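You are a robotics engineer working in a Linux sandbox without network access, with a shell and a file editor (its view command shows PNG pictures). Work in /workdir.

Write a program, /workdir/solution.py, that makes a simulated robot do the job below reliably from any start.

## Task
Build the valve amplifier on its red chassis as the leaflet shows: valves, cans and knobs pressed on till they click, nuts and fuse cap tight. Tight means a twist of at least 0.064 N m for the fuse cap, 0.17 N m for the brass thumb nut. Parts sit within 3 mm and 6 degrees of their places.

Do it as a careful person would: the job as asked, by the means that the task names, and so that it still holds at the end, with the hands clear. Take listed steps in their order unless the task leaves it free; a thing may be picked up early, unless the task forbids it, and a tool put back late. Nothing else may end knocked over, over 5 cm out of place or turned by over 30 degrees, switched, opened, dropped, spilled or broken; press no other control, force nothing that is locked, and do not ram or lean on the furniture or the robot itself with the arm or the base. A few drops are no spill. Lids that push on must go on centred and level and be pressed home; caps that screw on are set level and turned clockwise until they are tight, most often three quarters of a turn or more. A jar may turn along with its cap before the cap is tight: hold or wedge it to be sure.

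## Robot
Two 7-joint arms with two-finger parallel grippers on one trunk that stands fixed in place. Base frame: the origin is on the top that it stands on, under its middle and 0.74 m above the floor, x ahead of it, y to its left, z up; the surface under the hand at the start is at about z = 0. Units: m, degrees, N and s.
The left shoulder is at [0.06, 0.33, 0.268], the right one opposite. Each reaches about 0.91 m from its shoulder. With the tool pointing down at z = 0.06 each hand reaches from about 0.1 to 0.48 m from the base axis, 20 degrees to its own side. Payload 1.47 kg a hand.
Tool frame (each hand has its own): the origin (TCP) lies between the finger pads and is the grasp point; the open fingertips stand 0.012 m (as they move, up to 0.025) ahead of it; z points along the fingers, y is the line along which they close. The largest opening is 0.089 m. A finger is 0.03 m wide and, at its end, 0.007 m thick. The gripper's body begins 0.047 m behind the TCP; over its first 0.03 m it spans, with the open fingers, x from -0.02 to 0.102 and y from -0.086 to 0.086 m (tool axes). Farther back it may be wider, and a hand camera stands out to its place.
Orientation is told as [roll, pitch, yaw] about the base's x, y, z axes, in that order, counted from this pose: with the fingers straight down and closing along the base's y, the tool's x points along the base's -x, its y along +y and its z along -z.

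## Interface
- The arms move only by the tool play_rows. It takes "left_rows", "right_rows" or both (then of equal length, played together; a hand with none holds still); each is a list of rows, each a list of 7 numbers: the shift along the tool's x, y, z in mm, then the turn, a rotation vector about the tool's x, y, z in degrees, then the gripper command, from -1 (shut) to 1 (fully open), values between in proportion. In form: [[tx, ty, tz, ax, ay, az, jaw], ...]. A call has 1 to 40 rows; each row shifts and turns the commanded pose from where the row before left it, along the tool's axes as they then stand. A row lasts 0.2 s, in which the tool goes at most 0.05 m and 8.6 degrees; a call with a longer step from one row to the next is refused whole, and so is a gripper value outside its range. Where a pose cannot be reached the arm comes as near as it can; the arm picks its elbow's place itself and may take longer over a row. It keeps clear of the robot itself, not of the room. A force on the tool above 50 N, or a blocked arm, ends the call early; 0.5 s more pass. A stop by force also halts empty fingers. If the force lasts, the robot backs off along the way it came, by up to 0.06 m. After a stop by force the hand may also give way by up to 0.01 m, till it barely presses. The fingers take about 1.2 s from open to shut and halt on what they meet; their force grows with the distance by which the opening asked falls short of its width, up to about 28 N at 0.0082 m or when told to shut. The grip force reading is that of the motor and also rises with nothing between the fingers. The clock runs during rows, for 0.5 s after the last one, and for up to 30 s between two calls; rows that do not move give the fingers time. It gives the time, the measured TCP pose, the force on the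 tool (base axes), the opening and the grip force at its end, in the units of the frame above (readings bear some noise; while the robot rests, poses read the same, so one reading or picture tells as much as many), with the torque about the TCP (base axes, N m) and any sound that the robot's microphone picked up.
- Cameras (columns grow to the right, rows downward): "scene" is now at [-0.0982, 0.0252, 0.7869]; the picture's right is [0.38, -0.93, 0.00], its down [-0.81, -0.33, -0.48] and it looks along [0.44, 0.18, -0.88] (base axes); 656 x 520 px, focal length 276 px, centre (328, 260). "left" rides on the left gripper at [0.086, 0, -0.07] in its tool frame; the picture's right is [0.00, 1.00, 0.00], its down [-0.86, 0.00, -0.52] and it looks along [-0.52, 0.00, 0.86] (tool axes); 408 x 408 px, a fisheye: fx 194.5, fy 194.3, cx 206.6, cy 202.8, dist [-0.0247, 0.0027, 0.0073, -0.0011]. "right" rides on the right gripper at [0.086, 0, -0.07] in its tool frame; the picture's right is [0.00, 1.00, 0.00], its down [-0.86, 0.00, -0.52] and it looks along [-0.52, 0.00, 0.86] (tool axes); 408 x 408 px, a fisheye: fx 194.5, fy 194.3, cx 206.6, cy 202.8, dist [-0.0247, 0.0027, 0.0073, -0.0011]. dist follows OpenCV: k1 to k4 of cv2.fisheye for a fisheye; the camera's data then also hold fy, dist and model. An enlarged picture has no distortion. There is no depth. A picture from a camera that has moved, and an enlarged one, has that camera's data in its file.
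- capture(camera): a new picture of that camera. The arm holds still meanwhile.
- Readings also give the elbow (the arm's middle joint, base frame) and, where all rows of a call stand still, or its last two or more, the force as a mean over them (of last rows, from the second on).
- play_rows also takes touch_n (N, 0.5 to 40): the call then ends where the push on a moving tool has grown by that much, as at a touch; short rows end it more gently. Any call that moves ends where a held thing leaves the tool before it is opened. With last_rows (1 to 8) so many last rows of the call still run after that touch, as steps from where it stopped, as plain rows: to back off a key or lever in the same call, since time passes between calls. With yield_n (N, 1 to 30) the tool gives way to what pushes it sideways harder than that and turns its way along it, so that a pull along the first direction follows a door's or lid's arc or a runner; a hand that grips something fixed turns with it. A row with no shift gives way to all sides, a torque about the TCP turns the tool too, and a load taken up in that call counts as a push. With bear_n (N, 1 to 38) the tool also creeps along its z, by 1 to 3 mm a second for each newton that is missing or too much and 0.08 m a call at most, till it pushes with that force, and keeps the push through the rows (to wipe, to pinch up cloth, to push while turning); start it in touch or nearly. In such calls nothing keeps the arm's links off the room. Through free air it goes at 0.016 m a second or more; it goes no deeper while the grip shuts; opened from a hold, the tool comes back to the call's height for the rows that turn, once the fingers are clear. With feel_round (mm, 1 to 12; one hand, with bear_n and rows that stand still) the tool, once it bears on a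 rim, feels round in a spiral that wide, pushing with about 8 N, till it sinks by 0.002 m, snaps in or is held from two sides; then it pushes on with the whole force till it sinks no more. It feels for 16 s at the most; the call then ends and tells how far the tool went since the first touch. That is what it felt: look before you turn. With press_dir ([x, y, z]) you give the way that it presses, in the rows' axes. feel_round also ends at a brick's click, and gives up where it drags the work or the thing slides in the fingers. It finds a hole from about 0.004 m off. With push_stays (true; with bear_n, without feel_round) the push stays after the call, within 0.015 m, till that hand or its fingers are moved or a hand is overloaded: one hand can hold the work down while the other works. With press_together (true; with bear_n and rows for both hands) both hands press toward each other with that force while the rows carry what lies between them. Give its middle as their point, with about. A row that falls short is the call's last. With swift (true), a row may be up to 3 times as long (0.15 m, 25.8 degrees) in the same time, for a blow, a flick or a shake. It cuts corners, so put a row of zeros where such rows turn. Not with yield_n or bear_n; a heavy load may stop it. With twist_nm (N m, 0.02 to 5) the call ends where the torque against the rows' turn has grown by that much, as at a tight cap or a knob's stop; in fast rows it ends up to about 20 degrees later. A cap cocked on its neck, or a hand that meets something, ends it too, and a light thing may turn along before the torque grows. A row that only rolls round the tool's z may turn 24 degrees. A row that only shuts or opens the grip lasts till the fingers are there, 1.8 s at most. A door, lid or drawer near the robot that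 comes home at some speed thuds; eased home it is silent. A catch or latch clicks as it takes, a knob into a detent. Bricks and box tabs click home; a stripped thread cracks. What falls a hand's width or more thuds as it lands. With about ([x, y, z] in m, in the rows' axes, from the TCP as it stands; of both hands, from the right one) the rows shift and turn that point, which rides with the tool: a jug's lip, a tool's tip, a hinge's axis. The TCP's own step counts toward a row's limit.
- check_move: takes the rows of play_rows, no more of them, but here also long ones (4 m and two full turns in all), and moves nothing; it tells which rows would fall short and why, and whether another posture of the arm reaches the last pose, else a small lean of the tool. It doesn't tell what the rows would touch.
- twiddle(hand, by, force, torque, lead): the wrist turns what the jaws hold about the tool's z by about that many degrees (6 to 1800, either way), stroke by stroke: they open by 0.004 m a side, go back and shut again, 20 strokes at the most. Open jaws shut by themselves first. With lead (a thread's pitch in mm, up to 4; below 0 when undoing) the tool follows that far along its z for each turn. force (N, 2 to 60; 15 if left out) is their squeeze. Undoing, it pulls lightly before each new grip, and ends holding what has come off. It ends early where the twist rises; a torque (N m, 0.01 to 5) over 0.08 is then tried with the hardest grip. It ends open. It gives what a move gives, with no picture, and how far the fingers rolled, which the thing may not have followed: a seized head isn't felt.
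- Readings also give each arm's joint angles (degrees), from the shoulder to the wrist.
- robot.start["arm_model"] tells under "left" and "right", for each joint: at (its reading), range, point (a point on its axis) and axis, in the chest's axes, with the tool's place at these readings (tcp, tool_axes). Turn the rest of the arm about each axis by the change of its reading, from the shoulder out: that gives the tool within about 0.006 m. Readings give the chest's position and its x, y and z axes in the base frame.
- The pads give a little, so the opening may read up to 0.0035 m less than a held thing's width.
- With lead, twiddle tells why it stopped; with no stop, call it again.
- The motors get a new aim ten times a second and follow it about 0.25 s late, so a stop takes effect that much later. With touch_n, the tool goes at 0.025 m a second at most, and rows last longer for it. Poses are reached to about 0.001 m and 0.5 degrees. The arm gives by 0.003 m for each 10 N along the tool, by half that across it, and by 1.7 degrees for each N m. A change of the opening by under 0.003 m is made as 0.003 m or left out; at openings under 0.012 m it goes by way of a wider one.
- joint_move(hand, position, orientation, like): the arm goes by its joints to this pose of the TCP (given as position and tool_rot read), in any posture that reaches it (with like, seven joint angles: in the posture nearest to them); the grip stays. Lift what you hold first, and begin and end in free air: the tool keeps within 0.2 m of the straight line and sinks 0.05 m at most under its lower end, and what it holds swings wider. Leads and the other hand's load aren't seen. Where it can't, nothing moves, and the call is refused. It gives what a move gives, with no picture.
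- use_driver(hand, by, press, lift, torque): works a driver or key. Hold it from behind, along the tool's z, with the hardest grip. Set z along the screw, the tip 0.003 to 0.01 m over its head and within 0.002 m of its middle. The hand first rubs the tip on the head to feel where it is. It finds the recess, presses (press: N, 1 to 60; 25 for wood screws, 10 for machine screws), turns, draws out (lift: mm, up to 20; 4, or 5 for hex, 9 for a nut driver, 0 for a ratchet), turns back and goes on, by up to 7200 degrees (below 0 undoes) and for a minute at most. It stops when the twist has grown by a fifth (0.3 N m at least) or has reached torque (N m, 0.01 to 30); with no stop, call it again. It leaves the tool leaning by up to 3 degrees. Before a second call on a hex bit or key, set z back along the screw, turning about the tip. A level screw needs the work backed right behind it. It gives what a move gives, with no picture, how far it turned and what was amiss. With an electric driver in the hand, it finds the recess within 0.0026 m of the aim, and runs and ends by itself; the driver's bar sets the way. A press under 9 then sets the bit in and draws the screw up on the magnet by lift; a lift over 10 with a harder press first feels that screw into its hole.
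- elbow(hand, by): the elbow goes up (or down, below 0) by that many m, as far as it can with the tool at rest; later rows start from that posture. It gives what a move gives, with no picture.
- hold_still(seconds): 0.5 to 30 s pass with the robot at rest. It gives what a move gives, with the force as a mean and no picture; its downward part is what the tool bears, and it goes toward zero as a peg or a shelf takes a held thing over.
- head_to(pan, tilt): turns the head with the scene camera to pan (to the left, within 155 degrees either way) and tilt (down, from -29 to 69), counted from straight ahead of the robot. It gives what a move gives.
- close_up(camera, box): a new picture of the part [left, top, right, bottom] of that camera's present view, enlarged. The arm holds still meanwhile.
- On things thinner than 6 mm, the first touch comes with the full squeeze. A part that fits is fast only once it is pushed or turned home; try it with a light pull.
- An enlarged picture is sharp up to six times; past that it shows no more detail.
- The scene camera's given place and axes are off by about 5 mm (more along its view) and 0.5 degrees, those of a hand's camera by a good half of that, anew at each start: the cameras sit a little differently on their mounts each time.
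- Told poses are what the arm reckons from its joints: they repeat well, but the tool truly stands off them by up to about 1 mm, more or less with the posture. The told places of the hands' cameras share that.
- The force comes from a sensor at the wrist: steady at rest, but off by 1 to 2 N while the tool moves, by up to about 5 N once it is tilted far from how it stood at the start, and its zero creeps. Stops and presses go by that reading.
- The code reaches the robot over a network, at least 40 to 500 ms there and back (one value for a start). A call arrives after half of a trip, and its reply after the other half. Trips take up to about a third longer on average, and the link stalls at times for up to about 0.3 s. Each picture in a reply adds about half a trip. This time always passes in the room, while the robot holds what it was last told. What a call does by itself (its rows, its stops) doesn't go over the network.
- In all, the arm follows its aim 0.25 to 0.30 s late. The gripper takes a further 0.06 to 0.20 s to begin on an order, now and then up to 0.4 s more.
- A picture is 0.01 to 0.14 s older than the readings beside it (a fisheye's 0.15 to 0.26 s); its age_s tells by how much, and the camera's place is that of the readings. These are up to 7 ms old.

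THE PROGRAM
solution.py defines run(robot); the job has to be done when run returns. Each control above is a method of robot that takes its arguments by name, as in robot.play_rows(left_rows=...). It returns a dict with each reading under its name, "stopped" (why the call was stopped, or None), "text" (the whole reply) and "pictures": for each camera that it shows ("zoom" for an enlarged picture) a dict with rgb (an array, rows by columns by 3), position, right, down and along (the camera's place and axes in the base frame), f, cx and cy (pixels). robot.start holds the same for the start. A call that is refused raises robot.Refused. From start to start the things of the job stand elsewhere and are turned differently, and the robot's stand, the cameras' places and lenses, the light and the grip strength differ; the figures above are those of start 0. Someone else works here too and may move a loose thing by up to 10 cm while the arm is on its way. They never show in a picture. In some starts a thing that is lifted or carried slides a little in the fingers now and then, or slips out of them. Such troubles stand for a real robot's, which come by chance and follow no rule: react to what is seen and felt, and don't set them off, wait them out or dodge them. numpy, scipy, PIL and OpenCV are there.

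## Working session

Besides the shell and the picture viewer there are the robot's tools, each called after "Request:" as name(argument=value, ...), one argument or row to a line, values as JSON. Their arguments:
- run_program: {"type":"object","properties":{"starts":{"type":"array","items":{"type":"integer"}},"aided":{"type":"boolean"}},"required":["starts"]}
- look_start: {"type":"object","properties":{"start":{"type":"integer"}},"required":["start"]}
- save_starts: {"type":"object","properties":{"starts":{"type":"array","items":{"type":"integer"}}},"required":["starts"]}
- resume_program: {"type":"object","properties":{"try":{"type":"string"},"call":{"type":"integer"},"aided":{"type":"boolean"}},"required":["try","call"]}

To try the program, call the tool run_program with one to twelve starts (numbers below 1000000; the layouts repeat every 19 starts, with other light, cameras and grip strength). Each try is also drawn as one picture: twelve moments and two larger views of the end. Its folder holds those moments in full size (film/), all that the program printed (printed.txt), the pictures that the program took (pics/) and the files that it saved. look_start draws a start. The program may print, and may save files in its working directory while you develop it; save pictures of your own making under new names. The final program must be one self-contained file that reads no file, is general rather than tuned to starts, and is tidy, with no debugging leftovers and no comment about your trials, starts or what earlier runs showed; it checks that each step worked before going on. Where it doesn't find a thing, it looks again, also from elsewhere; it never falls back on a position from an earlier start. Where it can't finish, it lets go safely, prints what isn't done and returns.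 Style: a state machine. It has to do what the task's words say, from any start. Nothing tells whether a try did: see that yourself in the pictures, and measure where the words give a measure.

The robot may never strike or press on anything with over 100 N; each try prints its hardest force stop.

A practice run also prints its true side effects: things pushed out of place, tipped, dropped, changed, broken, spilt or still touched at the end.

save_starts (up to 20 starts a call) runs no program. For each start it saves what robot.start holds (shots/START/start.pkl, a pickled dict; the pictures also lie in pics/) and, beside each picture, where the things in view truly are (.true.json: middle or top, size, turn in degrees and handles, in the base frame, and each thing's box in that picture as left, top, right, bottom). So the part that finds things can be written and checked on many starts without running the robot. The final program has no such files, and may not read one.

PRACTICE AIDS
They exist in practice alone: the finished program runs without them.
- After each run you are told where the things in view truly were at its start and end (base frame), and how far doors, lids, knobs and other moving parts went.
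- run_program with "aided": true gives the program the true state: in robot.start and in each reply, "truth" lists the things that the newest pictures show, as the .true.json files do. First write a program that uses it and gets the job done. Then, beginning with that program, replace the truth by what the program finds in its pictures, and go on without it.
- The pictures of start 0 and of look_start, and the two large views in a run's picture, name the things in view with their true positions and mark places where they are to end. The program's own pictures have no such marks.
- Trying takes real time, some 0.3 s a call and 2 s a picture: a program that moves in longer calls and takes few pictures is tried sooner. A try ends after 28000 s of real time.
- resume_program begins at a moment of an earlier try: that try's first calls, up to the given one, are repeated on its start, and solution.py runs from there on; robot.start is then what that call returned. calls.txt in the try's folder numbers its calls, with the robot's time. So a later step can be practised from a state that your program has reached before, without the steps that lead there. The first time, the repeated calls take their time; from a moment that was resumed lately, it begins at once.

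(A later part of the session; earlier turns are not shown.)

```bash
cd /workdir; cat dev/src/60_plan*
```

```text
# ---------------------------------------------------------------------------------------------- planning

TIP = tip_depth(0.025)
PAD_CORNERS = np.array([[x, 0, z] for x in (-PAD_WIDTH / 2, PAD_WIDTH / 2) for z in (TIP - PAD_LENGTH, TIP)])
RELEASE = 0.010                 # how much wider than a part the fingers open to let go of it
PASSING, STANDING, LAYING = 1.5, 5, 9    # the costs of passing a part on, and of putting it down upright or otherwise;
                                         # one unit is a little less room or a poorer grip


@dataclass
class Hold:
    """How a part lies in the fingers, in tool axes. The fields may have a row for each of many holds."""
    kind: Round | Plate
    centre: np.ndarray
    axis: np.ndarray
    width: np.ndarray
    cost: np.ndarray

    def __getitem__(self, rows):
        return Hold(self.kind, *(np.asarray(values)[rows] for values in (self.centre, self.axis, self.width, self.cost)))

    def tool_pose(self, centre, axes):
        """The tool's pose that gives the part this centre and these axes."""
        R = axes @ np.swapaxes(frame(self.axis, np.cross([0, 1, 0], self.axis) + 1e-3 * UP), -1, -2)
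        return centre - (R @ self.centre[..., None])[..., 0], R

    def aimed(self, R, target):
        """The tool's pose nearest to the given axes that puts the part where the target is."""
        axis = R @ self.axis
        across = np.cross(axis, target.axis * np.sign(axis @ target.axis))
        R = rotation(unit(across) * np.degrees(np.arcsin(np.linalg.norm(across)))) @ R
        return target.centre - R @ self.centre, R

    def part(self, p, R):
        return Part(self.kind, p + R @ self.centre, R @ self.axis)

    def skin(self):
        return Part(self.kind, self.centre, self.axis).skin(0.006)

    def as_taken(self, part, p, R):
        """This hold, as it comes out when the fingers close on the part at this pose and square it up."""
        if abs(self.axis[1]) > 0.5:
            return replace(self, centre=(part.centre - p) @ R * [1, 0, 1])
        axis = unit(part.axis @ R * [1, 0, 1])
        return replace(self, centre=(part.centre - p) @ R * [1, 0, 1], axis=axis * np.sign(axis @ self.axis))

    def slipped(self, change):
        """This hold after the part slid along the tool's z and x (mm) and tipped between the pads (degrees)."""
        along, across, tip = np.moveaxis(change[..., None], -2, 0)
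        turn = Rotation.from_rotvec(tip * [0, 1, 0], degrees=True)
        pivot = self.centre + self.axis * np.clip(self.pad_span(), -self.kind.length / 2, self.kind.length / 2).mean()
        centre = self.centre + (along * UP + across * [1, 0, 0]) * MM
        return replace(self, centre=pivot + turn.apply(centre - pivot), axis=turn.apply(self.axis))

    def toll(self, change):
        """How much better a change must fit a picture to be believed. One picture tells little of depth and tilt,
        and a part slides most readily along the fingers or along itself."""
        z, x, tip = change.T
        askew = np.minimum(np.abs(x), np.abs(x * self.axis[2] - z * self.axis[0]) + 0.2 * np.abs(x))
        return 0.01 * np.hypot(x, z) + 0.08 * askew + 0.02 * np.abs(tip) + 0.09 * marked(change)

    def pad_span(self):
        """From where to where the pads reach along the part's axis."""
        along = np.sum((PAD_CORNERS - self.centre[..., None, :]) * self.axis[..., None, :], -1)
        return along.min(-1), along.max(-1)


def marked(change):
    """Whether a change in a hold is greater than the camera's own errors could make it seem."""
    z, x, tip = change.T
    return (np.hypot(x, z) > 2.2) | (np.abs(tip) > 4)


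@cache
def holds_of(kind):
    """The ways of holding a kind of part, each with a cost for how little of the pads it uses."""
    if kind is GUARD:
        x, depth = grid(np.arange(-0.04, 0.041, 0.02), np.array([0.008, 0.006, 0.004, 0.002]))
        centres = np.c_[x, 0 * x, tip_depth(2 * kind.radius) - depth]
        return Hold(kind, centres, np.tile([1.0, 0, 0], (len(x), 1)), 0 * x + 2 * kind.radius, 30 * np.abs(x) + 0.004 / depth)
    reach, step = kind.length / 2, np.clip(kind.length / 12, 0.0015, 0.005)
    angle, along, beside = grid(np.radians(np.arange(0, 360, 15)), np.arange(-reach - 0.012, reach + 0.012, step),
                                np.arange(-4, 5) * (0.003 if kind.radius > 0.005 else 0.002))
    axes = np.c_[np.sin(angle), 0 * angle, -np.cos(angle)]
    centres = TIP * UP - along[:, None] * axes - beside[:, None] * np.cross([0, 1, 0], axes)
    heights = np.arange(0.25 * MM - reach, reach, 0.5 * MM)
    x, _, z = np.moveaxis(centres[:, None] + heights[:, None] * axes[:, None], -1, 0)
    inside = np.minimum(PAD_WIDTH / 2 - np.abs(x), np.minimum(TIP - z, z - TIP + PAD_LENGTH))
    radii = kind.radius_at(heights) * (inside > 0)
    widths = 2 * radii.max(1)
    touching = (inside > 0) & (radii > widths[:, None] / 2 - 0.6 * MM)
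    margin, contact = (inside * touching).max(1) + 1e-9, touching.sum(1) * 0.5 * MM + 1e-9
    off_centre = (x * touching).sum(1) * 0.5 * MM / contact
    costs = 0.5 * (0.004 / margin) ** 2 + 0.5 * (0.005 / contact) ** 2 + 0.3 * (off_centre / 0.01) ** 2 + 3 * np.abs(centres[:, 0])
    rows = (widths > 1.7 * kind.radius) & (costs < 2.5) & (z.min(1) - kind.radius * np.abs(axes[:, 0]) > -0.034)
    x, depth = grid(np.arange(-3, 4) * 0.003, np.array([0.001, 0.004, 0.007]))
    by_the_ends = (np.c_[x, 0 * x, tip_depth(kind.length) - depth], np.tile([0.0, 1, 0], (len(x), 1)), 0 * x + kind.length,
                   1 + 50 * np.abs(x) + 0.3 * kind.radius / (depth + 0.003))
    return Hold(kind, *(np.concatenate([some[rows], more]) for some, more in zip((centres, axes, widths, costs), by_the_ends)))


def attitudes(part):
    """All the axes of a part that come to the same."""
    if part.kind is GUARD:
        return frame(np.array([part.axis, -part.axis]), UP)
    return frame(part.axis, UP + [1e-3, 0, 0]) @ rotation(np.arange(0, 360, 10.0)[:, None] * UP)


def crowding(gap, enough):
    return np.where(gap < 0.5 * MM, np.inf, 2 * np.maximum(0, 1 - gap / enough) ** 2)


def leaning(R, most=52):
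    lean = angle_between(R[..., 2], -UP)
    return np.where(lean > most, np.inf, (lean / 45) ** 2)


class Planner:
    """Chooses hands, holds and poses for one step of the leaflet; without a step, for putting a part aside."""

    def __init__(self, rig, bench, mover, kind, step=None):
        self.rig, self.bench, self.mover, self.step = rig, bench, mover, step
        self.holds = holds_of(kind)
        self.tried_picks = []
        self.untakeable = {hand: np.full(len(self.holds.cost), step is None) for hand in OTHER}
        self.fitting_costs = {hand: self.costs_of_fitting(hand) if step else self.holds.cost + np.inf for hand in OTHER}

    def needs_tuck(self, hand):
        """Whether the part's place is so close to the other arm's foot that that arm has to be tucked in."""
        return hand == "right" and np.linalg.norm(self.bench.chassis.at([*self.step.site, 0]) - self.rig.arms["left"].foot) < 0.21

    def round_place(self, hand):
        """What a hand has to keep clear of at the part's place."""
        return self.mover.obstacles(hand, self.step, self.needs_tuck(hand))

    def strain(self, hand, p, R, openings, solids):
        """The cost of coming straight down to each pose: a long reach, joints near their limits, little room."""
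        arm, cost = self.rig.arms[hand], np.full(len(p), np.inf)
        flat = [solid for solid in solids if solid.half[1] > 0.05 and solid.half[2] < 0.01]
        others = [solid for solid in solids if not any(solid is one for one in flat)]
        for opening in np.unique(openings):
            rows = np.flatnonzero(openings == opening)
            points = np.vstack([hand_points(opening), finger_points(max(opening - RELEASE, 0))])
            gap = np.full(len(rows), 0.006)
            for lift in (0, 0.015, 0.035, 0.06):
                gap = np.minimum(gap, gaps(points, p[rows] + lift * UP, R[rows], others, 0.006))
                rows, gap = rows[gap > 0.5 * MM], gap[gap > 0.5 * MM]
            cost[rows] = crowding(gap, 0.006) + crowding(room(points, p[rows], R[rows], flat, 0.003), 0.003) / 2
        rows = np.isfinite(cost)
        cost[rows] += shortfall(arm.solve(p[rows], R[rows])[1]) + (np.linalg.norm(p[rows] - arm.foot, axis=1) / 0.7) ** 4
        return cost

    def fitting_options(self, hand, holds):
        """For each of the holds and each way round, the tool's pose with the part at its place, and the cost."""
        target = self.bench.seated(self.step)
        axes = attitudes(target)
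        index, way = grid(np.arange(len(holds.cost)), np.arange(len(axes)))
        p, R = holds[index].tool_pose(target.centre, axes[way])
        cost = 2 * np.sqrt(leaning(R))
        rows = np.flatnonzero(np.isfinite(cost))
        cost[rows] += self.strain(hand, p[rows], R[rows], holds.width[index[rows]] + RELEASE, self.round_place(hand))
        return p, R, cost

    def costs_of_fitting(self, hand):
        """The cost of fitting the part from each hold; only those that are square to the pads are gone into."""
        holds = self.holds
        beside = np.abs(np.cross(holds.centre - TIP * UP, holds.axis)[:, 1])
        upright = holds.axis[:, 2] < -0.99
        likely = np.where(upright, np.isin(np.rint(beside / MM), (0, 6)), (beside < 0.004) & (holds.axis[:, 2] < -0.7))
        rows = np.flatnonzero(likely & (holds.cost < 1.5) | (holds.kind is GUARD))
        costs = np.full(len(holds.cost), np.inf)
        costs[rows] = self.fitting_options(hand, holds[rows])[2].reshape(len(rows), -1).min(1)
        return costs + holds.cost

    def rule_out(self, hand, hold):
        """Remembers that the hand could not get to the place with a hold at this angle."""
        self.fitting_costs[hand][angle_between(self.holds.axis, hold.axis) < 8] = np.inf

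    def rule_out_passing(self, hand, hold):
        """Remembers that the other hand found no way to take the part over at the angle that seemed best."""
        best = self.passing_costs(hand, hold[None]).argmin()
        self.untakeable[OTHER[hand]] |= angle_between(self.holds.axis, self.holds.axis[best]) < 8

    def fittings(self, hand, hold):
        """The cost of fitting the part as the hand holds it, and the poses in which to try it, the best first."""
        if np.isinf(self.fitting_costs[hand][angle_between(self.holds.axis, hold.axis) < 8]).all():
            return np.inf, []
        p, R, cost = self.fitting_options(hand, hold[None])
        cost += angle_between(R[:, :, 0], self.rig.pose(hand)[1][:, 0]) / 1500
        hover = p + self.step.hover * UP
        cost += 0.8 * self.bench.hides(hover + R @ hold.centre, hover + R @ self.rig.cameras[hand].place)
        return cost.min(), [(p[i], R[i]) for i, _ in itertools.islice(best_of(cost, p, R, lambda rows: 0), 8)]

    def has_room(self, hand, hold, pose):
        openings = np.array([hold.width + RELEASE])
        return np.isfinite(self.strain(hand, *stacked([pose]), openings, self.round_place(hand))[0])

    def putting_costs(self, holds):
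        """The cost of putting the part down from each hold, and of fitting it from the best hold after that."""
        best = min(10, *(costs.min() for costs in self.fitting_costs.values()))
        return holds.cost + best + np.where(holds.axis[..., 2] < -0.6, STANDING, LAYING)

    def onward_costs(self, hand):
        """For each hold, the cost of fitting the part from it or of putting it down for a better one."""
        return np.minimum(self.fitting_costs[hand], self.putting_costs(self.holds))

    def passing_costs(self, hand, holds):
        """For each of the hand's holds and each of the other hand's, the cost of passing the part on, and of what follows."""
        space = self.holds.pad_span()[0] - holds.pad_span()[1][:, None]
        cost = self.holds.cost + self.onward_costs(OTHER[hand]) + np.clip(0.006 - space, 0, None) * 60
        cost[:, self.untakeable[OTHER[hand]] | (self.holds.axis[:, 2] > -0.6)] = np.inf
        awkward = PASSING + 0.4 * (holds.axis[:, :1] > 0.5)
        return np.where((space > 0) & (holds.axis[:, 2:] > -0.15) & (np.abs(holds.axis[:, 1:2]) < 0.5), cost + awkward, np.inf)

    def picks(self, part):
        """Yields ways to pick the part up, as (hand, hold, opening, pose), the best with what follows first."""
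        holds, axes = self.holds, attitudes(part)
        index, way = grid(np.arange(len(holds.cost)), np.arange(len(axes)))
        p, R = holds[index].tool_pose(part.centre, axes[way])
        rows = np.isfinite(leaning(R)) & (placed(PAD_CORNERS, p, R)[..., 2].min(1) > -0.01)
        index, p, R = index[rows], p[rows], R[rows]
        _, first, alike = np.unique(R.round(3).reshape(-1, 9) + 0, axis=0, return_index=True, return_inverse=True)
        cost = holds.cost[index] + 0.7 * leaning(R)
        for tried_p, tried_R in self.tried_picks:
            cost += 1.5 * ((np.linalg.norm(p - tried_p, axis=1) < 0.01) & (np.abs(np.abs(R) - np.abs(tried_R)).max((1, 2)) < 0.3))
        options = []
        for hand, arm in self.rig.arms.items():
            onward = np.minimum(self.onward_costs(hand), self.passing_costs(hand, holds).min(1))
            in_reach = arm.solve(np.tile(part.centre, (len(first), 1)), R[first])[1][alike] > -10
            onward += 0.4 * (hand != nearer_hand(part.centre))
            for play, toll in ((0.016, 0), (0.008, 0.3)):
                options.append((np.full(len(p), hand), np.minimum(holds.width[index] + play, FULL_OPENING), index, p, R,
                                np.where(in_reach, cost + onward[index] + toll, np.inf)))
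        hands, openings, index, p, R, cost = map(np.concatenate, zip(*options))
        solids = {hand: self.mover.obstacles(hand, part) for hand in OTHER}

        def strain(rows):
            extra = np.zeros(len(rows))
            for hand in np.unique(hands[rows]):
                own = rows[hands[rows] == hand]
                extra[hands[rows] == hand] = self.strain(hand, p[own], R[own], openings[own], solids[hand])
            return extra

        for i, _ in best_of(cost, p, R, strain):
            yield str(hands[i]), holds[index[i]], openings[i], (p[i], R[i])

    def handovers(self, hand, hold):
        """Yields the other hand's hold and both hands' poses for passing the part on in the air, the best first."""
        costs = self.passing_costs(hand, hold[None])[0]
        taker, other = self.holds[costs.argmin()], OTHER[hand]
        points = {hand: hand_points(hold.width + RELEASE), other: hand_points(taker.width + 0.024)}
        own = cKDTree(placed(points[hand], *hold.tool_pose(np.zeros(3), np.eye(3))))
        turns = [turn for turn in (90, 270, 0, 180) if own.query(
            placed(points[other], *taker.tool_pose(np.zeros(3), rotation(turn * UP)))[np.abs(points[other][:, 2]) > 0.026])[0].min() > 0.008]
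        y, swing, rise, roll, turn = grid([-0.06, 0.03], [-30, 0, 30], [0, 20, 45, 70], np.arange(0, 360, 15.0), turns)
        toward = heading(np.sign(self.rig.arms[other].foot[1]) * 90 + swing)
        axis = toward * np.cos(np.radians(rise))[:, None] + UP * np.sin(np.radians(rise))[:, None]
        axes = frame(axis) @ rotation(roll[:, None] * UP)
        centres = np.c_[np.interp(rise, [0, 45], [0.35, 0.31]), y, 0.25 + 0 * y]
        poses = {hand: hold.tool_pose(centres, axes), other: taker.tool_pose(centres, axes @ rotation(turn[:, None] * UP))}
        cost = 0.5 * (turn % 180 == 0) + np.abs(swing) / 150 + sum(0.2 * leaning(R, 100) for _, R in poses.values())
        solids = self.bench.solids()

        def strain(rows):
            return sum(shortfall(self.rig.arms[who].solve(p[rows], R[rows])[1] / 2)
                       + crowding(room(points[who], p[rows], R[rows], solids, 0.03) - 0.01, 0.02) for who, (p, R) in poses.items())

        for i, _ in best_of(cost, *poses[hand], strain):
            yield taker, {who: (p[i], R[i]) for who, (p, R) in poses.items()}

    def resting_places(self, hand, hold):
        """Yields poses in which to set the part down on the bench or on a mat, where both hands can get at it if may be."""
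        kind, solids = hold.kind, self.mover.obstacles(hand)
        x, y = grid(np.arange(0.16, 0.5, 0.02), np.arange(-0.3, 0.7, 0.02))
        spots = np.c_[x, y, 0 * x]
        mats = [board.solids()[0] for board in self.bench.boards.values() if board.kind is not LEAD_BOARD]
        from_edges = np.array([replace(mat, half=mat.half + UP).distance(spots) for mat in mats] + [x + 1])
        spots[:, 2] = BOARD * (from_edges.min(0) < 0)
        others = [solid for solid in solids if not any(np.array_equal(solid.centre, mat.centre) for mat in mats)]
        free = np.minimum(clearance(spots + 0.004 * UP, others), np.abs(from_edges).min(0)) - np.hypot(kind.length / 2, kind.radius)
        worth = np.where(free > 0.015, np.minimum(free, 0.05) * 40, -np.inf)
        for who, arm in self.rig.arms.items():
            ease = arm.solve(spots, pointing_down(bearing(spots - arm.foot)))[1]
            worth -= np.minimum(shortfall(ease / 2), 5 + 9 * (who == hand)) + (np.linalg.norm(spots - arm.foot, axis=1) / 0.6) ** 4
            worth -= 15 * np.maximum(0, 0.27 - np.linalg.norm(spots - arm.foot, axis=1))
        rests = [(UP, 0), (-UP, 4)] * (kind is not GUARD) + [(heading(way), 3) for way in np.arange(0, 360, 45.0)]
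        options = []
        for spot, (axis, toll) in itertools.product(np.argsort(-worth)[:40:4], rests):
            centre = spots[spot] - kind.underside(axis[None])[..., 2].min() * UP
            p, R = hold.tool_pose(centre, attitudes(Part(kind, centre, axis)))
            options.append((p, R, toll - worth[spot] + leaning(R, 60)))
        p, R, cost = map(np.concatenate, zip(*options))
        openings = np.full(len(p), min(hold.width + RELEASE, FULL_OPENING))
        for i, _ in best_of(cost, p, R, lambda rows: self.strain(hand, p[rows] + 0.002 * UP, R[rows], openings[rows], solids)):
            yield p[i], R[i]

    def strokes(self):
        """Yields (hand, hold, first pose, angle) of the longest turns that a hand can give the screwed part, the best first."""
        part = self.bench.seated(self.step)
        part.centre -= self.step.thread * MM * UP
        axes = frame(UP, heading(np.arange(0, -720, -5.0)))
        options = []
        for hand, lean in itertools.product(OTHER, range(-75, 76, 15)):
            axis = rotation([0, lean, 0]) @ -UP
            hold = Hold(part.kind, TIP * UP - (part.kind.length / 2 - 0.0085) * axis, axis, 2 * part.kind.radius, 0)
            p, R = hold.tool_pose(part.centre, axes)
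            openings = np.full(72, hold.width + RELEASE)
            strain = np.tile(self.strain(hand, p[:72], R[:72], openings, self.round_place(hand)), 2)
            for first, count in itertools.product(range(72), (3, 4, 6, 8, 10, 12, 16, 20, 24, 30, 36, 44, 52, 60)):
                cost = strain[first:first + count + 1].max() + 6 / np.sqrt(count) + abs(lean) / 22
                options += [(cost, (hand, lean), first, count, hold, (p[first], R[first]))] if np.isfinite(cost) else []
        tried = []
        for _, way, first, count, hold, pose in sorted(options, key=lambda option: option[0]):
            alike = [(start - first) % 72 + span <= count for other, start, span in tried if other == way]
            if len(alike) < 3 and not any(alike):
                tried.append((way, first, count))
                yield way[0], hold, pose, 5.0 * count
```

```bash
cd /workdir; cat dev/src/70_job*
```

```text
# ---------------------------------------------------------------------------------------------- the state machine

class State(Enum):
    """Each state is carried out by the method of Job that has its name, which gives the next state."""
    SURVEY = auto()
    CHOOSE = auto()
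    SEARCH = auto()
    INSPECT = auto()
    PICK = auto()
    CLEAR_WAY = auto()
    DECIDE = auto()
    PASS_OVER = auto()
    PUT_DOWN = auto()
    FIT = auto()
    TIGHTEN = auto()
    RECOVER = auto()
    FINISH = auto()
    DONE = auto()


PATIENCE = 14   # setbacks in one step before the job is given up
SURVEYED = (RECTIFIER, POWER_VALVE, SMALL_VALVE, CAN, GUARD, NUT, CAP, KNOB)


class Job:
    def __init__(self, robot):
        self.rig = Rig(robot)
        self.bench = Bench(self.rig.arms.values())
        self.mover = Mover(self.rig, self.bench)
        self.eyes = Eyes(self.rig, self.bench, self.mover)
        self.to_do = list(LEAFLET)
        self.surveyed = False
        self.setbacks = 0             # in this step
        self.misses = 0               # tries at fitting the part since it was picked up
        self.planner = None
        self.part = None              # the loose part that is being gone for
        self.hand = self.hold = None  # who holds it, and how
        self.last_seen = None         # where a part went missing
        self.places = []              # where a missing part is yet to be looked for

    def run(self):
        state = State.SURVEY
        while state is not State.DONE:
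            try:
                state = getattr(self, state.name.lower())()
            except (Setback, ValueError, cv2.error) as setback:
                self.setbacks += 1
                print(f"{self.to_do[0].name if self.to_do else 'finish'}: {setback}")
                state = State.RECOVER if self.setbacks < PATIENCE + 4 else State.DONE
        print("Not done: " + ", ".join(step.name for step in self.to_do) if self.to_do else "The amplifier is built.")

    # ------------------------------------------------------------------ holding and letting go

    def take(self, hand, hold):
        self.hand, self.hold = hand, hold
        self.mover.load[hand] = hold.skin()

    def grips(self, hand, width):
        return -0.005 < self.rig.opening(hand) - width < 0.003

    def check_grip(self):
        if not self.grips(self.hand, self.hold.width):
            raise Setback("the part left the fingers")

    def look_at_hold(self):
        """Checks the grip and how the part lies in it. Gives the distance by which the part has slid."""
        self.check_grip()
        before = self.hold.centre
        self.take(self.hand, self.eyes.check_hold(self.hand, self.hold))
        return np.linalg.norm(self.hold.centre - before)

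    def let_go(self):
        self.rig.grip(self.hand, min(self.hold.width + RELEASE, FULL_OPENING))
        self.mover.load[self.hand], self.hold = NO_POINTS, None

    def step_done(self):
        self.to_do.pop(0)
        self.setbacks, self.planner, self.last_seen, self.places, self.bench.strictness = 0, None, None, [], 1
        return State.CHOOSE

    # ------------------------------------------------------------------ finding

    def survey(self):
        sightings = [self.eyes.find_chassis()]
        for side in SIDES:
            self.eyes.calibrate(nearer_hand(side), sightings)
            self.eyes.survey(side, 0.22, SURVEYED)
        self.bench.loose += self.bench.in_stands(FUSE)
        self.surveyed, self.setbacks = True, 0
        return State.CHOOSE

    def choose(self):
        if not self.to_do:
            return State.FINISH
        step = self.to_do[0]
        if self.planner is None or self.planner.step is not step:
            self.planner = Planner(self.rig, self.bench, self.mover, step.kind, step)
        if step in self.bench.fitted:
            return State.TIGHTEN
        self.part = max((part for part in self.bench.loose if part.kind is step.kind), key=lambda part: part.score, default=None)
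        return State.INSPECT if self.part else State.SEARCH

    def search(self):
        """Looks for a missing part in one more place: near where it was last, then all over, from new sides each time."""
        bench, kind = self.bench, self.to_do[0].kind
        if not self.places:
            if self.last_seen is None:
                bench.mistaken, bench.strictness = [], max(0.7, bench.strictness - 0.1)
            deck = bench.chassis.at([0, 0, DECK])
            self.places = [(side, 0.22, False) for side in (*SIDES, MIDDLE)] + [(deck, 0.15, True)]
            if self.last_seen is not None:
                self.places.sort(key=lambda place: np.linalg.norm((place[0] - self.last_seen)[:2]))
                self.places.insert(0, (self.last_seen * [1, 1, 0], 0.13, False))
            self.places += [(place, 0.22, False) for place in OUTSKIRTS]
            self.last_seen = None
        middle, half, on_deck = self.places.pop(0)
        self.eyes.survey(middle, half, [kind], 60 * self.setbacks, on_deck)
        if not self.places and not any(part.kind is kind for part in bench.loose):
            raise Setback(f"no {kind.name} was found")
        return State.CHOOSE

    def inspect(self):
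        seen = self.eyes.inspect(self.part)
        if seen is None:
            self.last_seen = self.part.centre
            return State.CHOOSE
        moved, self.part = np.linalg.norm(seen.centre - self.part.centre), seen
        return State.PICK if moved < 0.015 else State.INSPECT

    # ------------------------------------------------------------------ handling

    def pick(self):
        rig, part = self.rig, self.part
        for hand, hold, opening, pose in itertools.islice(self.planner.picks(part), 8):
            rig.jaws[hand] = opening
            hover = lifted(pose, part.skin()[:, 2].max() + 0.012 - placed(finger_points(opening), *pose)[:, 2].min())
            if self.mover.go(hand, hover, [pose, lifted(pose, 0.05)]):
                break
        else:
            return State.CLEAR_WAY
        self.planner.tried_picks.append(pose)
        if short := self.mover.feel_way(hand, pose):
            if short > 0.003:
                raise Setback("the fingers met something on their way to the part")
            rig.shift(hand, MM * UP)
        rig.grip(hand, 0)
        if not self.grips(hand, hold.width):
            raise Setback("the fingers did not close on the part as they should")
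        self.bench.loose.remove(part)
        self.misses = 0
        self.take(hand, hold.as_taken(part, *rig.pose(hand)))
        rig.shift(hand, 0.05 * UP)
        self.check_grip()
        return State.DECIDE

    def clear_way(self):
        """Goes for the neighbour that keeps the fingers from the part, to use it or to put it aside."""
        bench, skin = self.bench, self.part.skin()
        everything = bench.loose
        for other in sorted(everything, key=lambda other: other.distance(skin).min()):
            if other is not self.part and other.distance(skin).min() < 0.05:
                bench.loose = [part for part in everything if part is not other]
                helps = any(self.planner.picks(self.part))
                bench.loose = everything
                if helps and self.setbacks < PATIENCE:
                    if other.kind is not self.part.kind:
                        self.planner = Planner(self.rig, bench, self.mover, other.kind)
                    self.part, self.setbacks = other, self.setbacks + 1
                    return State.INSPECT
        self.part.score = self.part.kind.sure
        raise Setback(f"the fingers cannot get at the {self.part.kind.name}")

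    def decide(self):
        fitting = self.planner.fittings(self.hand, self.hold)[0]
        passing = self.planner.passing_costs(self.hand, self.hold[None]).min()
        if min(fitting, passing) > self.planner.putting_costs(self.hold) or self.misses >= 3 or self.setbacks >= PATIENCE:
            return State.PUT_DOWN
        return State.FIT if fitting <= passing else State.PASS_OVER

    def pass_over(self):
        """The other hand takes the part by its top, so that it can hold it upright."""
        rig, giver, taker = self.rig, self.hand, OTHER[self.hand]
        for hold, poses in itertools.islice(self.planner.handovers(giver, self.hold), 8):
            rig.jaws[taker] = hold.width + 0.024
            axis = poses[giver][1] @ self.hold.axis
            waiting = poses[taker][0] + 0.07 * axis, poses[taker][1]
            if (self.mover.go(giver, poses[giver], [drawn_back(poses[giver], 0.06)])
                    and self.mover.go(taker, waiting, [poses[taker]], meeting=True)):
                break
        else:
            self.planner.rule_out_passing(giver, self.hold)
            raise Setback("the hands found no way to meet")
        slid = self.look_at_hold()
        if slid > 0.007 or slid > 0.002 and hold.pad_span()[0] < self.hold.pad_span()[1] + 0.001:
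            raise Setback("the part has slid in the fingers")
        part = self.hold.part(*rig.pose(giver))
        p, R = hold.aimed(poses[taker][1], part)
        rig.move(taker, p + (hold.kind.length / 2 - hold.pad_span()[0] + 0.008) * part.axis, R)
        if short := self.mover.feel_way(taker, (p, R)):
            if short > 0.004:
                raise Setback("the second hand met something on its way to the part")
            rig.shift(taker, MM * part.axis)
        rig.grip(taker, 0)
        if not self.grips(taker, hold.width):
            raise Setback("the second hand did not get hold of the part")
        self.let_go()
        self.take(taker, hold.as_taken(part, *rig.pose(taker)))
        rig.move(giver, *drawn_back(rig.pose(giver), 0.06))
        self.check_grip()
        return State.DECIDE

    def put_down(self):
        rig, hand = self.rig, self.hand
        for pose in itertools.islice(self.planner.resting_places(hand, self.hold), 12):
            if self.mover.go(hand, lifted(pose, 0.03), [pose]):
                break
        else:
            raise Setback("found nowhere to put the part down")
        self.check_grip()
        self.mover.feel_way(hand, lifted(pose, -0.008))
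        self.bench.loose.append(replace(self.hold.part(*rig.pose(hand)), score=self.hold.kind.sure + 1))
        self.let_go()
        rig.shift(hand, 0.05 * UP)
        self.setbacks += 1
        return State.CHOOSE if self.setbacks < PATIENCE else State.FINISH

    # ------------------------------------------------------------------ fitting

    def fit(self):
        rig, hand, step = self.rig, self.hand, self.planner.step
        self.eyes.check_chassis(hand)
        self.make_room(hand)
        pose = self.reach_place()
        slid = self.look_at_hold()
        pose = self.hold.aimed(pose[1], self.bench.seated(step))
        if slid > 0.003 and not self.planner.has_room(hand, self.hold, pose):
            raise Setback("the part has slid in the fingers")
        self.mover.feel_way(hand, lifted(pose, step.hover - 0.016))
        self.misses += 1
        if not step.clicks:
            self.press(3, [rig.row(hand)] * int(step.hover / 0.003))
        if step.clicks or self.above_seat() > 0.003:
            self.press(step.push, [rig.row(hand)] * 3, feel_round=4 if self.misses == 1 else 5)
        if step.kind is GUARD:
            self.swing_onto_studs()
        if not (self.clicks_home() if step.clicks else self.seated()):
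            raise Setback("the part did not go home")
        self.bench.fitted.append(step)
        self.let_go()
        rig.shift(hand, 0.05 * UP)
        return State.TIGHTEN if step.twist else self.step_done()

    def reach_place(self):
        """Takes the part to just over its place, if need be by way of the parking place. Gives the tool's pose for the seat."""
        hand = self.hand
        for _ in range(2):
            for pose in self.planner.fittings(hand, self.hold)[1]:
                if self.mover.go(hand, lifted(pose, self.planner.step.hover), [lifted(pose, -0.003)]):
                    return pose
            self.mover.park(hand)
        self.planner.rule_out(hand, self.hold)
        raise Setback(f"the {hand} hand cannot get to the place")

    def make_room(self, hand):
        if self.planner.needs_tuck(hand):
            self.mover.tuck(OTHER[hand])

    def press(self, force, rows, **options):
        down = [float(v) for v in -UP @ self.rig.pose(self.hand)[1]]
        return self.rig.play({self.hand: rows}, bear_n=force, press_dir=down, **options)

    def above_seat(self):
        return self.hold.part(*self.rig.pose(self.hand)).centre[2] - self.planner.step.seat * MM

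    def clicks_home(self):
        """Without a click, a part that is nearly home is pressed harder and then tried with a light pull."""
        rig = self.rig
        if not rig.told("snap") and self.above_seat() < 0.007:
            self.press(38, [rig.row(self.hand)] * 10)
            return rig.told("snap") or self.seated() and bool(rig.shift(self.hand, 0.004 * UP, touch_n=4))
        return rig.told("snap")

    def seated(self):
        """Whether the held part is in its seat, as the hand feels or, as it may have slid, as the camera sees."""
        self.check_grip()
        seat = self.planner.step.seat
        return self.sits(self.hold, seat) or self.sits(self.eyes.check_hold(self.hand, self.hold), seat)

    def sits(self, hold, height):
        """Whether a part that is held so stands straight in its place, at this height in mm."""
        part, seated = hold.part(*self.rig.pose(self.hand)), self.bench.seated(self.planner.step)
        return (abs(part.centre[2] - height * MM) < 0.0035 and np.linalg.norm((part.centre - seated.centre)[:2]) < 0.006
                and abs(part.axis @ seated.axis) > 0.98)

    def swing_onto_studs(self):
        """With one end on its stud, the guard is swung to and fro about it till the other end drops too."""
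        for post in POSTS:
            if self.above_seat() > 0.003:
                self.swing(self.bench.chassis.at([*post, 0]), 0.2 * np.r_[1:4, 4:-5:-1, -2, 0], self.planner.step.push)

    def swing(self, pivot, angles, force, **options):
        return self.press(force, self.rig.rows(self.hand, swung(self.rig.pose(self.hand), pivot, angles)), **options)

    def reach_for_turning(self):
        """Puts open fingers round the part. Gives their hold on it, and where and how long their strokes are."""
        rig = self.rig
        self.eyes.check_chassis(self.hand)
        for hand, hold, start, angle in itertools.islice(self.planner.strokes(), 30):
            self.make_room(hand)
            rig.jaws[hand] = hold.width + RELEASE
            if self.mover.go(hand, lifted(start, 0.025), swung(start, hold.part(*start).centre, np.linspace(0, angle, 4))):
                self.hand = hand
                if self.mover.feel_way(hand, start) > 0.003:
                    raise Setback("the fingers met something on their way to the part")
                return hold, start, angle
        raise Setback("no hand can get at the part to turn it")

    def tighten(self):
        """Turns the part clockwise stroke by stroke, bearing lightly on it, till it is felt to stand the twist."""
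        hold, start, angle = self.reach_for_turning()
        rig, hand, step = self.rig, self.hand, self.planner.step
        stiff, tight, total = False, False, 0
        while not tight and total < 3600:
            slack = self.twist(hold)
            rig.grip(hand, 0)
            if not self.grips(hand, hold.width):
                self.bench.fitted.remove(step)
                self.last_seen = rig.pose(hand)[0]
                raise Setback("the part is not in its place")
            if stiff:
                stiff, tight = False, self.winds_up(hold, min(angle, 30), slack + step.twist)
            else:
                angles = np.linspace(0, angle, int(angle / 8.3) + 2)[1:]
                stiff = self.swing(hold.part(*rig.pose(hand)).centre, angles, 4, twist_nm=step.twist)
            if not tight:
                start, turned = self.swing_back(hold, start, 22 if angle > 100 else 8)
                total += max(turned, 10)
        self.hold = hold
        home = tight and self.sits(self.eyes.check_hold(hand, hold), step.seat - step.thread)
        self.let_go()
        rig.shift(hand, 0.04 * UP)
        if not home:
            raise Setback("the part is not screwed home")
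        return self.step_done()

    def twist(self, hold):
        """The torque that the wrist reads about the axis of a part that is held so."""
        rig, R = self.rig, self.rig.pose(self.hand)[1]
        return (rig.torque(self.hand) @ R - np.cross(hold.centre, rig.force(self.hand) @ R)) @ hold.axis

    def winds_up(self, hold, angle, twist):
        """Turns on by little steps, for the angle at most. Tells whether the part then stands the twist at rest."""
        for _ in range(int(angle / 1.5)):
            pose = self.rig.pose(self.hand)
            self.rig.follow({self.hand: swung(pose, hold.part(*pose).centre, [1.5] * 3)})
            if self.twist(hold) > twist:
                return True
        return False

    def swing_back(self, hold, start, pace):
        """Opens the fingers and takes them back to the start of a stroke, which is moved along their closing line
        to where the part has drawn them. Gives that start, and the angle of the stroke."""
        rig, hand = self.rig, self.hand
        p, R = rig.pose(hand)
        start = start[0] + R[:, 1] * ((hold.part(p, R).centre - hold.part(*start).centre) @ R[:, 1]), start[1]
        turned = (bearing(start[1][:, 1]) - bearing(R[:, 1]) + 10) % 360 - 10
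        rig.grip(hand, hold.width + RELEASE)
        angles = np.linspace(0, -turned, int(abs(turned) / pace) + 2)[1:]
        rig.follow({hand: swung(rig.pose(hand), hold.part(*rig.pose(hand)).centre, angles)}, swift=True)
        rig.move(hand, *start)
        return start, turned

    # ------------------------------------------------------------------ troubles, and the end

    def recover(self):
        """Frees both hands, and goes on from how things stand."""
        rig = self.rig
        if self.hold is not None and not self.grips(self.hand, self.hold.width):
            self.last_seen, self.places = rig.pose(self.hand)[0], []
            self.let_go()
        for hand in sorted(OTHER, key=lambda hand: hand == self.hand):
            if not self.mover.parked(hand):
                self.mover.back_off(hand)
        if self.surveyed and self.bench.lost and self.setbacks < PATIENCE:
            self.eyes.find_chassis()
        if self.hold is not None:
            self.look_at_hold()
            return State.DECIDE
        if self.setbacks >= PATIENCE or not self.to_do:
            return State.FINISH
        return State.CHOOSE if self.surveyed else State.SURVEY

    def finish(self):
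        for hand in OTHER:
            self.mover.park(hand)
        return State.DONE


def run(robot):
    Job(robot).run()
```

```bash
cd /workdir; cat dev/src/50_motion*; cat dev/src/40_bench*
```

```text
# ---------------------------------------------------------------------------------------------- getting about

NO_POINTS = np.zeros((0, 3))
FAIRWAY = 0.32   # the x at which there is the most room between the robot and the back of the bench
TUCK = 25        # the first joint's angle in an arm that is tucked in


def stacked(poses):
    return np.array([p for p, _ in poses]), np.array([R for _, R in poses])


def lifted(pose, by):
    return pose[0] + by * UP, pose[1]


def drawn_back(pose, by):
    return pose[0] - by * pose[1][:, 2], pose[1]


def swung(pose, pivot, angles):
    """The pose turned clockwise by each of the angles about an upright line."""
    return [(pivot + turn @ (pose[0] - pivot), turn @ pose[1]) for turn in rotation(-np.outer(angles, UP))]


class Mover:
    """Takes the hands from place to place, clear of everything that is known to stand on the bench."""

    def __init__(self, rig, bench):
        self.rig, self.bench = rig, bench
        self.load = {hand: NO_POINTS for hand in OTHER}   # the skin of what each hand holds, in tool axes

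    def park_pose(self, hand):
        direction, distance, height = PARK[hand]
        return self.rig.arms[hand].foot + distance * heading(direction) + height * UP, pointing_down(direction)

    def parked(self, hand):
        return np.linalg.norm(self.rig.pose(hand)[0] - self.park_pose(hand)[0]) < 0.02

    def parked_joints(self, hand, tucked=False):
        """An arm that is tucked in has its shoulder turned clockwise, so that its housing points away from the work."""
        q = self.rig.arms[hand].solve(*stacked([self.park_pose(hand)]))[0][0]
        if tucked:
            q[0], q[2] = TUCK, q[0] - TUCK
        return q

    def obstacles(self, hand, but=None, tucked=False):
        """What stands on the bench, and the other arm as it stands when it is parked."""
        other = OTHER[hand]
        q = self.rig.joints(other) if self.parked(other) and not tucked else self.parked_joints(other, tucked)
        return self.bench.solids(but) + self.rig.arms[other].links(q)

    def skin(self, hand):
        return np.vstack([hand_points(max(self.rig.jaws[hand], self.rig.opening(hand))), self.load[hand]])

    def sweep(self, hand, start, end):
        """Poses from one to another by way of evenly turning joints, which keeps within the joints' limits;
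        but the way neither sags nor bulges toward the back of the bench."""
        arm = self.rig.arms[hand]
        q, ease = arm.solve(*stacked([start, end]))
        if ease.min() < -20:
            return None
        for count in range(1, 80):
            share = np.linspace(0, 1, count + 1)
            p, R = arm.forward(q[0] + share[:, None] * (q[1] - q[0]))[:2]
            chord = np.linspace(p[0], p[-1], count + 1)
            p[:, 0], p[:, 2] = np.minimum(p[:, 0], np.maximum(chord[:, 0], FAIRWAY)), np.maximum(p[:, 2], chord[:, 2])
            turns = np.linalg.norm(rotation_vector(R[1:] @ np.swapaxes(R[:-1], 1, 2)), axis=1)
            if np.linalg.norm(np.diff(p, axis=0), axis=1).max() < 0.075 and turns.max() < 20:
                return [*zip(p[1:-1], R[1:-1]), end]
        return None

    def raised(self, hand, pose, points, height):
        """The pose lifted until all the points are above the height, and drawn in as far as reach demands."""
        p, R = pose
        arm = self.rig.arms[hand]
        lift = max(0.0, height - placed(points, p, R)[:, 2].min())
        options = p + lift * UP + np.linspace(0, lift, 8)[:, None] * unit((arm.foot - p) * [1, 1, 0])
        ease = arm.solve(options, np.tile(R, (8, 1, 1)))[1]
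        return options[np.argmax(ease > 0)], R

    def load_room(self, hand, poses):
        """The least room between a hand's load and the arms. The controller does not know of the load."""
        if not len(self.load[hand]):
            return np.inf
        arm, (p, R) = self.rig.arms[hand], stacked(poses)
        others = self.rig.arms[OTHER[hand]].links(self.rig.joints(OTHER[hand]))
        return min(clearance(points, others + arm.links(q)[:2]).min()
                   for points, q in zip(placed(self.load[hand][::3], p, R), arm.solve(p, R)[0]))

    def route(self, hand, goal, beside=()):
        """A clear way to the goal (up, across and down, as low as the things on the bench allow), or None."""
        start, points, solids = self.rig.pose(hand), self.skin(hand), [*self.bench.solids(), *beside]
        at_ends = room(points, *stacked([start, goal]), solids).min() - 0.002
        for detour, height in itertools.product((0, 0.4, 1), (0.07, 0.12, 0.175, 0.22, 0.29)):
            high_start, high_goal = high = [self.raised(hand, pose, points, height) for pose in (start, goal)]
            wide_start, wide_goal = ((p + [detour * (FAIRWAY - p[0]), 0, 0], R) for p, R in high)
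            across = self.sweep(hand, wide_start, wide_goal)
            if across is None:
                continue
            if detour:
                across = legs(high_start, [wide_start], 0.05) + across + legs(wide_goal, [high_goal], 0.05)
            level = [pose for a, b in itertools.pairwise([high_start, *across]) for pose in line(a, b, 0.02, 7)]
            upright = line(start, high_start, 0.015, 8) + line(high_goal, goal, 0.015, 8)
            if (room(points, *stacked(level), solids).min() >= (0.012 if height < 0.175 else min(0.012, at_ends))
                    and room(points, *stacked(upright), solids).min() >= min(0.003, at_ends)
                    and self.load_room(hand, level + upright) >= min(0, self.load_room(hand, [start]) - 0.002)):
                up = legs(start, [high_start], 0.05) if high_start[0][2] > start[0][2] else []
                down = [high_goal] + line(high_goal, goal, 0.05, 8) if high_goal[0][2] > goal[0][2] else []
                return up + across + down + [goal]
        return None

    def drive(self, paths):
        stopped = self.rig.follow(paths, swift=True)
        for hand, path in paths.items():
            p, R = self.rig.pose(hand)
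            if stopped or np.linalg.norm(p - path[-1][0]) > 0.008 or np.abs(R - path[-1][1]).max() > 0.06:
                raise Setback(f"the {hand} hand did not get there: {stopped or 'out of reach'}")

    def hand_solids(self, hand):
        """Roughly the room that a hand and its load take up."""
        bunches = bunched(placed(self.skin(hand), *self.rig.pose(hand)))
        return [box((bunch.min(0) + bunch.max(0)) / 2, np.ptp(bunch, axis=0)) for bunch in bunches]

    def parking(self, hand):
        """The way to the parking place as {hand: path}; nothing if the hand is there already."""
        if self.parked(hand):
            return {}
        path = self.route(hand, self.park_pose(hand), self.hand_solids(OTHER[hand]))
        if path is None:
            raise Setback(f"no clear way to park the {hand} hand")
        return {hand: path}

    def park(self, hand):
        if path := self.parking(hand):
            self.drive(path)

    def set_posture(self, hand, tucked=False):
        """Puts a parked arm's joints in order; the controller lets the elbow wander as the hand goes about."""
        rig, q = self.rig, self.parked_joints(hand, tucked)
        sunk = rig.arms[hand].forward(q[None])[2][0, 3, 2] - rig.reading[hand + "_elbow"][2]
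        if sunk > 0.03:
            rig.call("elbow", hand=hand, by=float(sunk))
        rig.call("joint_move", hand=hand, position=rig.reading[hand + "_position"], orientation=rig.reading[hand + "_tool_rot"],
                 like=q.tolist())

    def tuck(self, hand):
        self.park(hand)
        if abs(self.rig.joints(hand)[0] - TUCK) > 10:
            self.set_posture(hand, True)

    def go(self, hand, goal, later=(), meeting=False):
        """Takes a hand to its goal, if the arm can also go on from there through the later poses.
        The other hand gets out of the way, unless the two are meeting."""
        other = OTHER[hand]
        awry = self.parked(hand) and abs(self.rig.joints(hand)[2]) > 45
        if (len(self.load[hand]) or awry) and not meeting:
            self.park(other)
        if awry:
            self.set_posture(hand)
        path = self.route(hand, goal, self.hand_solids(other) if meeting else ())
        if path is None:
            return False
        whole, aside = {hand: path + legs(path[-1], later)}, {} if meeting else self.parking(other)
        if aside and not self.rig.reaches(whole | aside):
            self.drive(aside)
            aside = {}
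        if not aside and not self.rig.reaches(whole):
            return False
        self.drive({hand: path} | aside)
        return True

    def feel_way(self, hand, pose):
        """Goes straight to a pose, ready to stop at a touch. Gives the distance by which it was stopped short."""
        if self.rig.move(hand, *pose, step=0.003, touch_n=4):
            return np.linalg.norm(self.rig.pose(hand)[0] - pose[0])
        return 0.0

    def back_off(self, hand):
        """Frees a hand that has no load from what it may grip, and draws it back from the other hand;
        or takes a hand up from whatever it is close to."""
        rig, empty = self.rig, not len(self.load[hand])
        if empty and rig.jaws[hand] == 0:
            rig.grip(hand, min(rig.opening(hand) + 0.008, FULL_OPENING))
        p, R = rig.pose(hand)
        if np.linalg.norm(p - rig.pose(OTHER[hand])[0]) < 0.12:
            if empty:
                rig.move(hand, *drawn_back((p, R), 0.08))
        elif room(self.skin(hand), p[None], R[None], self.bench.solids(), 0.03)[0] < 0.03:
            rig.shift(hand, 0.06 * UP)

    def look_at(self, hand, marks, azimuth, slant, distance, facing=None, strict=4, field=56):
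        """Points the hand down where its camera sees the marks from about this side, slant and distance.
        The stricter, the more of those it gives up to have every mark in sight and within the field (degrees)."""
        arm, camera = self.rig.arms[hand], self.rig.cameras[hand]
        facing = bearing(self.rig.pose(hand)[1][:, 0]) if facing is None else facing
        swing, steep, far, turn = grid(np.arange(-60, 61, 20.0), [2.2, 1, 0.6, 0.2, -1, -2.2], [1, 1.25, 1.6], np.arange(-180, 180, 20.0))
        slants = np.radians(slant * steep)[:, None]
        eyes = marks.mean(0) + distance * far[:, None] * (np.sin(slants) * heading(azimuth + swing) + np.cos(slants) * UP)
        R = pointing_down(facing + turn)
        p = eyes - R @ camera.place
        points, solids, rays = self.skin(hand), self.obstacles(hand), unit((marks - eyes[:, None]) @ R)
        behind_hand = cKDTree(unit(points - camera.place)).query(rays)[0] < 0.05
        off_axis = angle_between(rays, camera.axes[:, 2])
        cost = (np.abs(swing) / 50 + 2 * np.abs(1 - steep) + 2 * (far - 1) + np.abs(turn) / 200 + shortfall(arm.solve(p, R)[1])
                + (strict * (behind_hand | (off_axis > field)) + (off_axis / 45) ** 3).mean(1))

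        def hindrance(rows):
            sight = np.linspace(marks, eyes[rows, None], 40, axis=2)[:, :, 3:]
            blocked = clearance(sight, solids).min(2) < 0
            return strict * blocked.mean(1) + np.where(room(points, p[rows], R[rows], solids, 0.03) > 0.02, 0, np.inf)

        if not any(self.go(hand, (p[i], R[i])) for i, _ in itertools.islice(best_of(cost, p, R, hindrance), 12)):
            raise Setback("found nowhere to look from")


def room(points, p, R, solids, limit=0.015):
    """For each pose, how much room the bench top and the solids leave round the points (tool axes)."""
    return np.minimum(gaps(points, p, R, solids, limit), (R[:, 2] @ points.T).min(1) + p[:, 2])


def best_of(cost, p, R, extra_cost):
    """Yields (index, total cost) of poses, best first. The extra cost, slow to work out, is only asked for
    where it can matter. A caller who asks for more did not like the last pose, so its likes are put back."""
    total, known = cost.astype(float), np.zeros(len(cost), bool)
    while len(total) and np.isfinite(total.min()):
        best = total.argmin()
        if known[best]:
            yield best, total[best]
            total += 0.7 * ((np.linalg.norm(p - p[best], axis=1) < 0.05) & (np.abs(R - R[best]).max((1, 2)) < 0.3))
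            total[best] = np.inf
        else:
            rows = np.argsort(np.where(known, np.inf, total))[:min(60 + known.sum() // 2, 3000)]
            rows = rows[~known[rows] & np.isfinite(total[rows])]
            total[rows] += extra_cost(rows)
            known[rows] = True


def legs(start, poses, step=0.03):
    """Straight, unhurried legs through the poses, with a halt at the end of each."""
    return [pose for a, b in itertools.pairwise([start, *poses]) for pose in line(a, b, step, 8) + [b]]


def shortfall(ease):
    """The cost of working near the limits of the joints."""
    return np.where(ease < 1, np.inf, np.maximum(0, 1 - ease / 12) ** 2)


# ---------------------------------------------------------------------------------------------- the job

@dataclass(frozen=True, eq=False)
class Step:
    """One part to be fitted. Heights are those of the part's centre, in mm."""
    name: str
    kind: Round | Plate
    site: tuple         # on the chassis
    entry: float        # the greatest height at which the part can meet something
    seat: float         # its height when it is home, or for a screwed part when its thread starts
    push: float         # N
    clicks: bool = False
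    twist: float = 0.0  # N m, with a margin over what counts as tight
    thread: float = 0.0  # how far it goes down as it is screwed on

    @property
    def hover(self):
        """How far above its seat the part is held for a last look, in metres."""
        return (self.entry - self.seat + 20) * MM


LEAFLET = (Step("rectifier", RECTIFIER, (0, 55.5), 92, 82, 28, clicks=True),
           Step("first power valve", POWER_VALVE, (24.5, -5), 98, 88, 28, clicks=True),
           Step("second power valve", POWER_VALVE, (78, -5), 98, 88, 28, clicks=True),
           Step("first small valve", SMALL_VALVE, (-80, -5), 83, 75, 28, clicks=True),
           Step("second small valve", SMALL_VALVE, (-35, -5), 83, 75, 28, clicks=True),
           Step("first can", CAN, (-80, -5), 137, 77, 28, clicks=True),
           Step("second can", CAN, (-35, -5), 137, 77, 28, clicks=True),
           Step("guard", GUARD, (0, -5), 156, 138, 6),
           Step("first nut", NUT, POSTS[0], 160, 154, 5, twist=0.25, thread=6),
           Step("second nut", NUT, POSTS[1], 160, 154, 5, twist=0.25, thread=6),
           Step("fuse", FUSE, (90, -58), 74, 61, 3),
           Step("fuse cap", CAP, (90, -58), 93, 69, 5, twist=0.12, thread=3),
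           Step("middle knob", KNOB, DIALS[1], 70, 58, 32, clicks=True),
           Step("left knob", KNOB, DIALS[0], 70, 58, 32, clicks=True),
           Step("right knob", KNOB, DIALS[2], 70, 58, 32, clicks=True))

BACK_WALL = box([0.75, 0, 0.5], [0.3, 3, 1])
SHELF = box([0.65, 0, 0.8], [0.4, 3, 0.4])   # it overhangs the back of the bench


class Bench:
    """What is known to stand on the bench."""

    def __init__(self, arms):
        self.columns = [rod([0, 0, 0], [0, 0, 0.04], 0.06), MAST, *(arm.column() for arm in arms)]
        self.chassis = self.leaflet = self.cloth = None
        self.lost = True     # whether the chassis has yet to be found, or found again
        self.boards = {}
        self.loose = []
        self.mistaken = []   # parts that a close look did not bear out
        self.strictness = 1  # the share of the usual agreement that is asked of a part; less for one that stays missing
        self.fitted = []     # the steps whose parts stand in their places

    def seated(self, step):
        axis = heading(self.chassis.yaw) if step.kind is GUARD else UP
        return Part(step.kind, self.chassis.at([*step.site, step.seat]), axis)

    def needed(self, kind):
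        return sum(step.kind is kind for step in LEAFLET if step not in self.fitted)

    def tall_solids(self, but=None):
        """The robot's columns, the leaflet and the amplifier; room for them all over if they are yet to be found."""
        solids = [*self.columns, self.leaflet or box([0.6, 0.19, 0.135], [0.28, 0.5, 0.27])]
        if self.lost:
            return solids + [box([0.3, 0.2, 0.08], [0.4, 0.7, 0.16])]
        fitted = [self.seated(step) for step in self.fitted if step is not but]
        return solids + self.chassis.solids() + [solid for part in fitted for solid in part.solids()]

    def solids(self, but=None):
        """Everything, but for one loose part or the part of one step."""
        things = [*self.boards.values(), *(part for part in self.loose if part is not but)]
        return [BACK_WALL, SHELF, *self.tall_solids(but), *(solid for thing in things for solid in thing.solids()),
                *filter(None, [self.cloth])]

    def hides(self, centre, eye):
        """Whether the amplifier is in the way from an eye to a part."""
        return clearance(np.linspace(eye, centre, 40, axis=-2)[..., :30, :], self.tall_solids()).min(-1) < 0.001

    def in_stands(self, kind):
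        """The places on the boards in which a part of the kind may have been left standing."""
        board, stands, foot = {FUSE: (VALVE_BOARD, slice(0, 1), 0.009), RECTIFIER: (VALVE_BOARD, slice(1, 4), 0.011),
                               POWER_VALVE: (VALVE_BOARD, slice(1, 4), 0.011),
                               SMALL_VALVE: (CAN_BOARD, slice(0, 2), 0.013)}.get(kind, (None, None, None))
        if board not in self.boards:
            return []
        return [Part(kind, stand.centre * [1, 1, 0] + (foot + kind.length / 2) * UP, UP, kind.sure)
                for stand in self.boards[board].solids()[1:][stands]]

    def note_boards(self, patch):
        self.cloth = patch.cloth() or self.cloth
        for kind in BOARDS:
            board = patch.candidates(kind)[0]
            if board.score > kind.sure:
                self.boards[kind] = Part(kind, board.centre * [1, 1, 0] + BOARD / 2 * UP, heading(bearing(board.axis)))

    def on_deck(self, point):
        return self.chassis.solids()[0].distance(point * [1, 1, 0] + 0.02 * UP) < 0

    def patch(self, views, middle, half, on_deck=False):
        body, *fixtures = self.chassis.solids()
        if on_deck:
            return Patch(views, middle, half, [body], fixtures[:2] + self.columns)
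        boards = [solid for board in self.boards.values() for solid in board.solids() if solid.half[1] > 0.05]
        return Patch(views, middle, half, boards, [body] + self.columns)

    def believes(self, part):
        return part.score >= self.strictness * part.kind.sure

    def note_parts(self, patch, kinds):
        """Replaces what is known of these kinds in a patch of the bench by what it shows."""
        found = []
        for kind in kinds:
            expected = [part for part in self.loose + self.in_stands(kind) if part.kind is kind and patch.holds(part)]
            found += patch.candidates(kind, expected)
        found = [part for part in found if not any(part.kind is other.kind and overlap(part, other) for other in self.mistaken)]
        kept = [part for part in self.loose if not (part.kind in kinds and patch.holds(part))]
        self.loose = []
        for part in sorted(found + kept, key=lambda part: part.kind.sure - part.score):
            alike = sum(other.kind is part.kind and other not in kept for other in self.loose)
            if (self.believes(part) and (part in kept or alike < self.needed(part.kind))
                    and not any(overlap(part, other) for other in self.loose)):
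                self.loose.append(part)

    def note_again(self, part, found):
        """Replaces a part by the best of those that a close look found near it, and gives that; or None."""
        self.loose = [other for other in self.loose if other is not part]
        for seen in found:
            if self.believes(seen) and (overlap(seen, part) or not any(overlap(seen, other) for other in self.loose)):
                self.loose.append(seen)
                return seen
        self.mistaken.append(part)
        return None


def overlap(a, b):
    """Whether two parts take up the same room, so that they cannot both be there."""
    def core(part):
        return part.centre + np.linspace(-0.4, 0.4, 9)[:, None] * part.kind.length * part.axis

    return min(a.distance(core(b)).min(), b.distance(core(a)).min()) < 0.002
```

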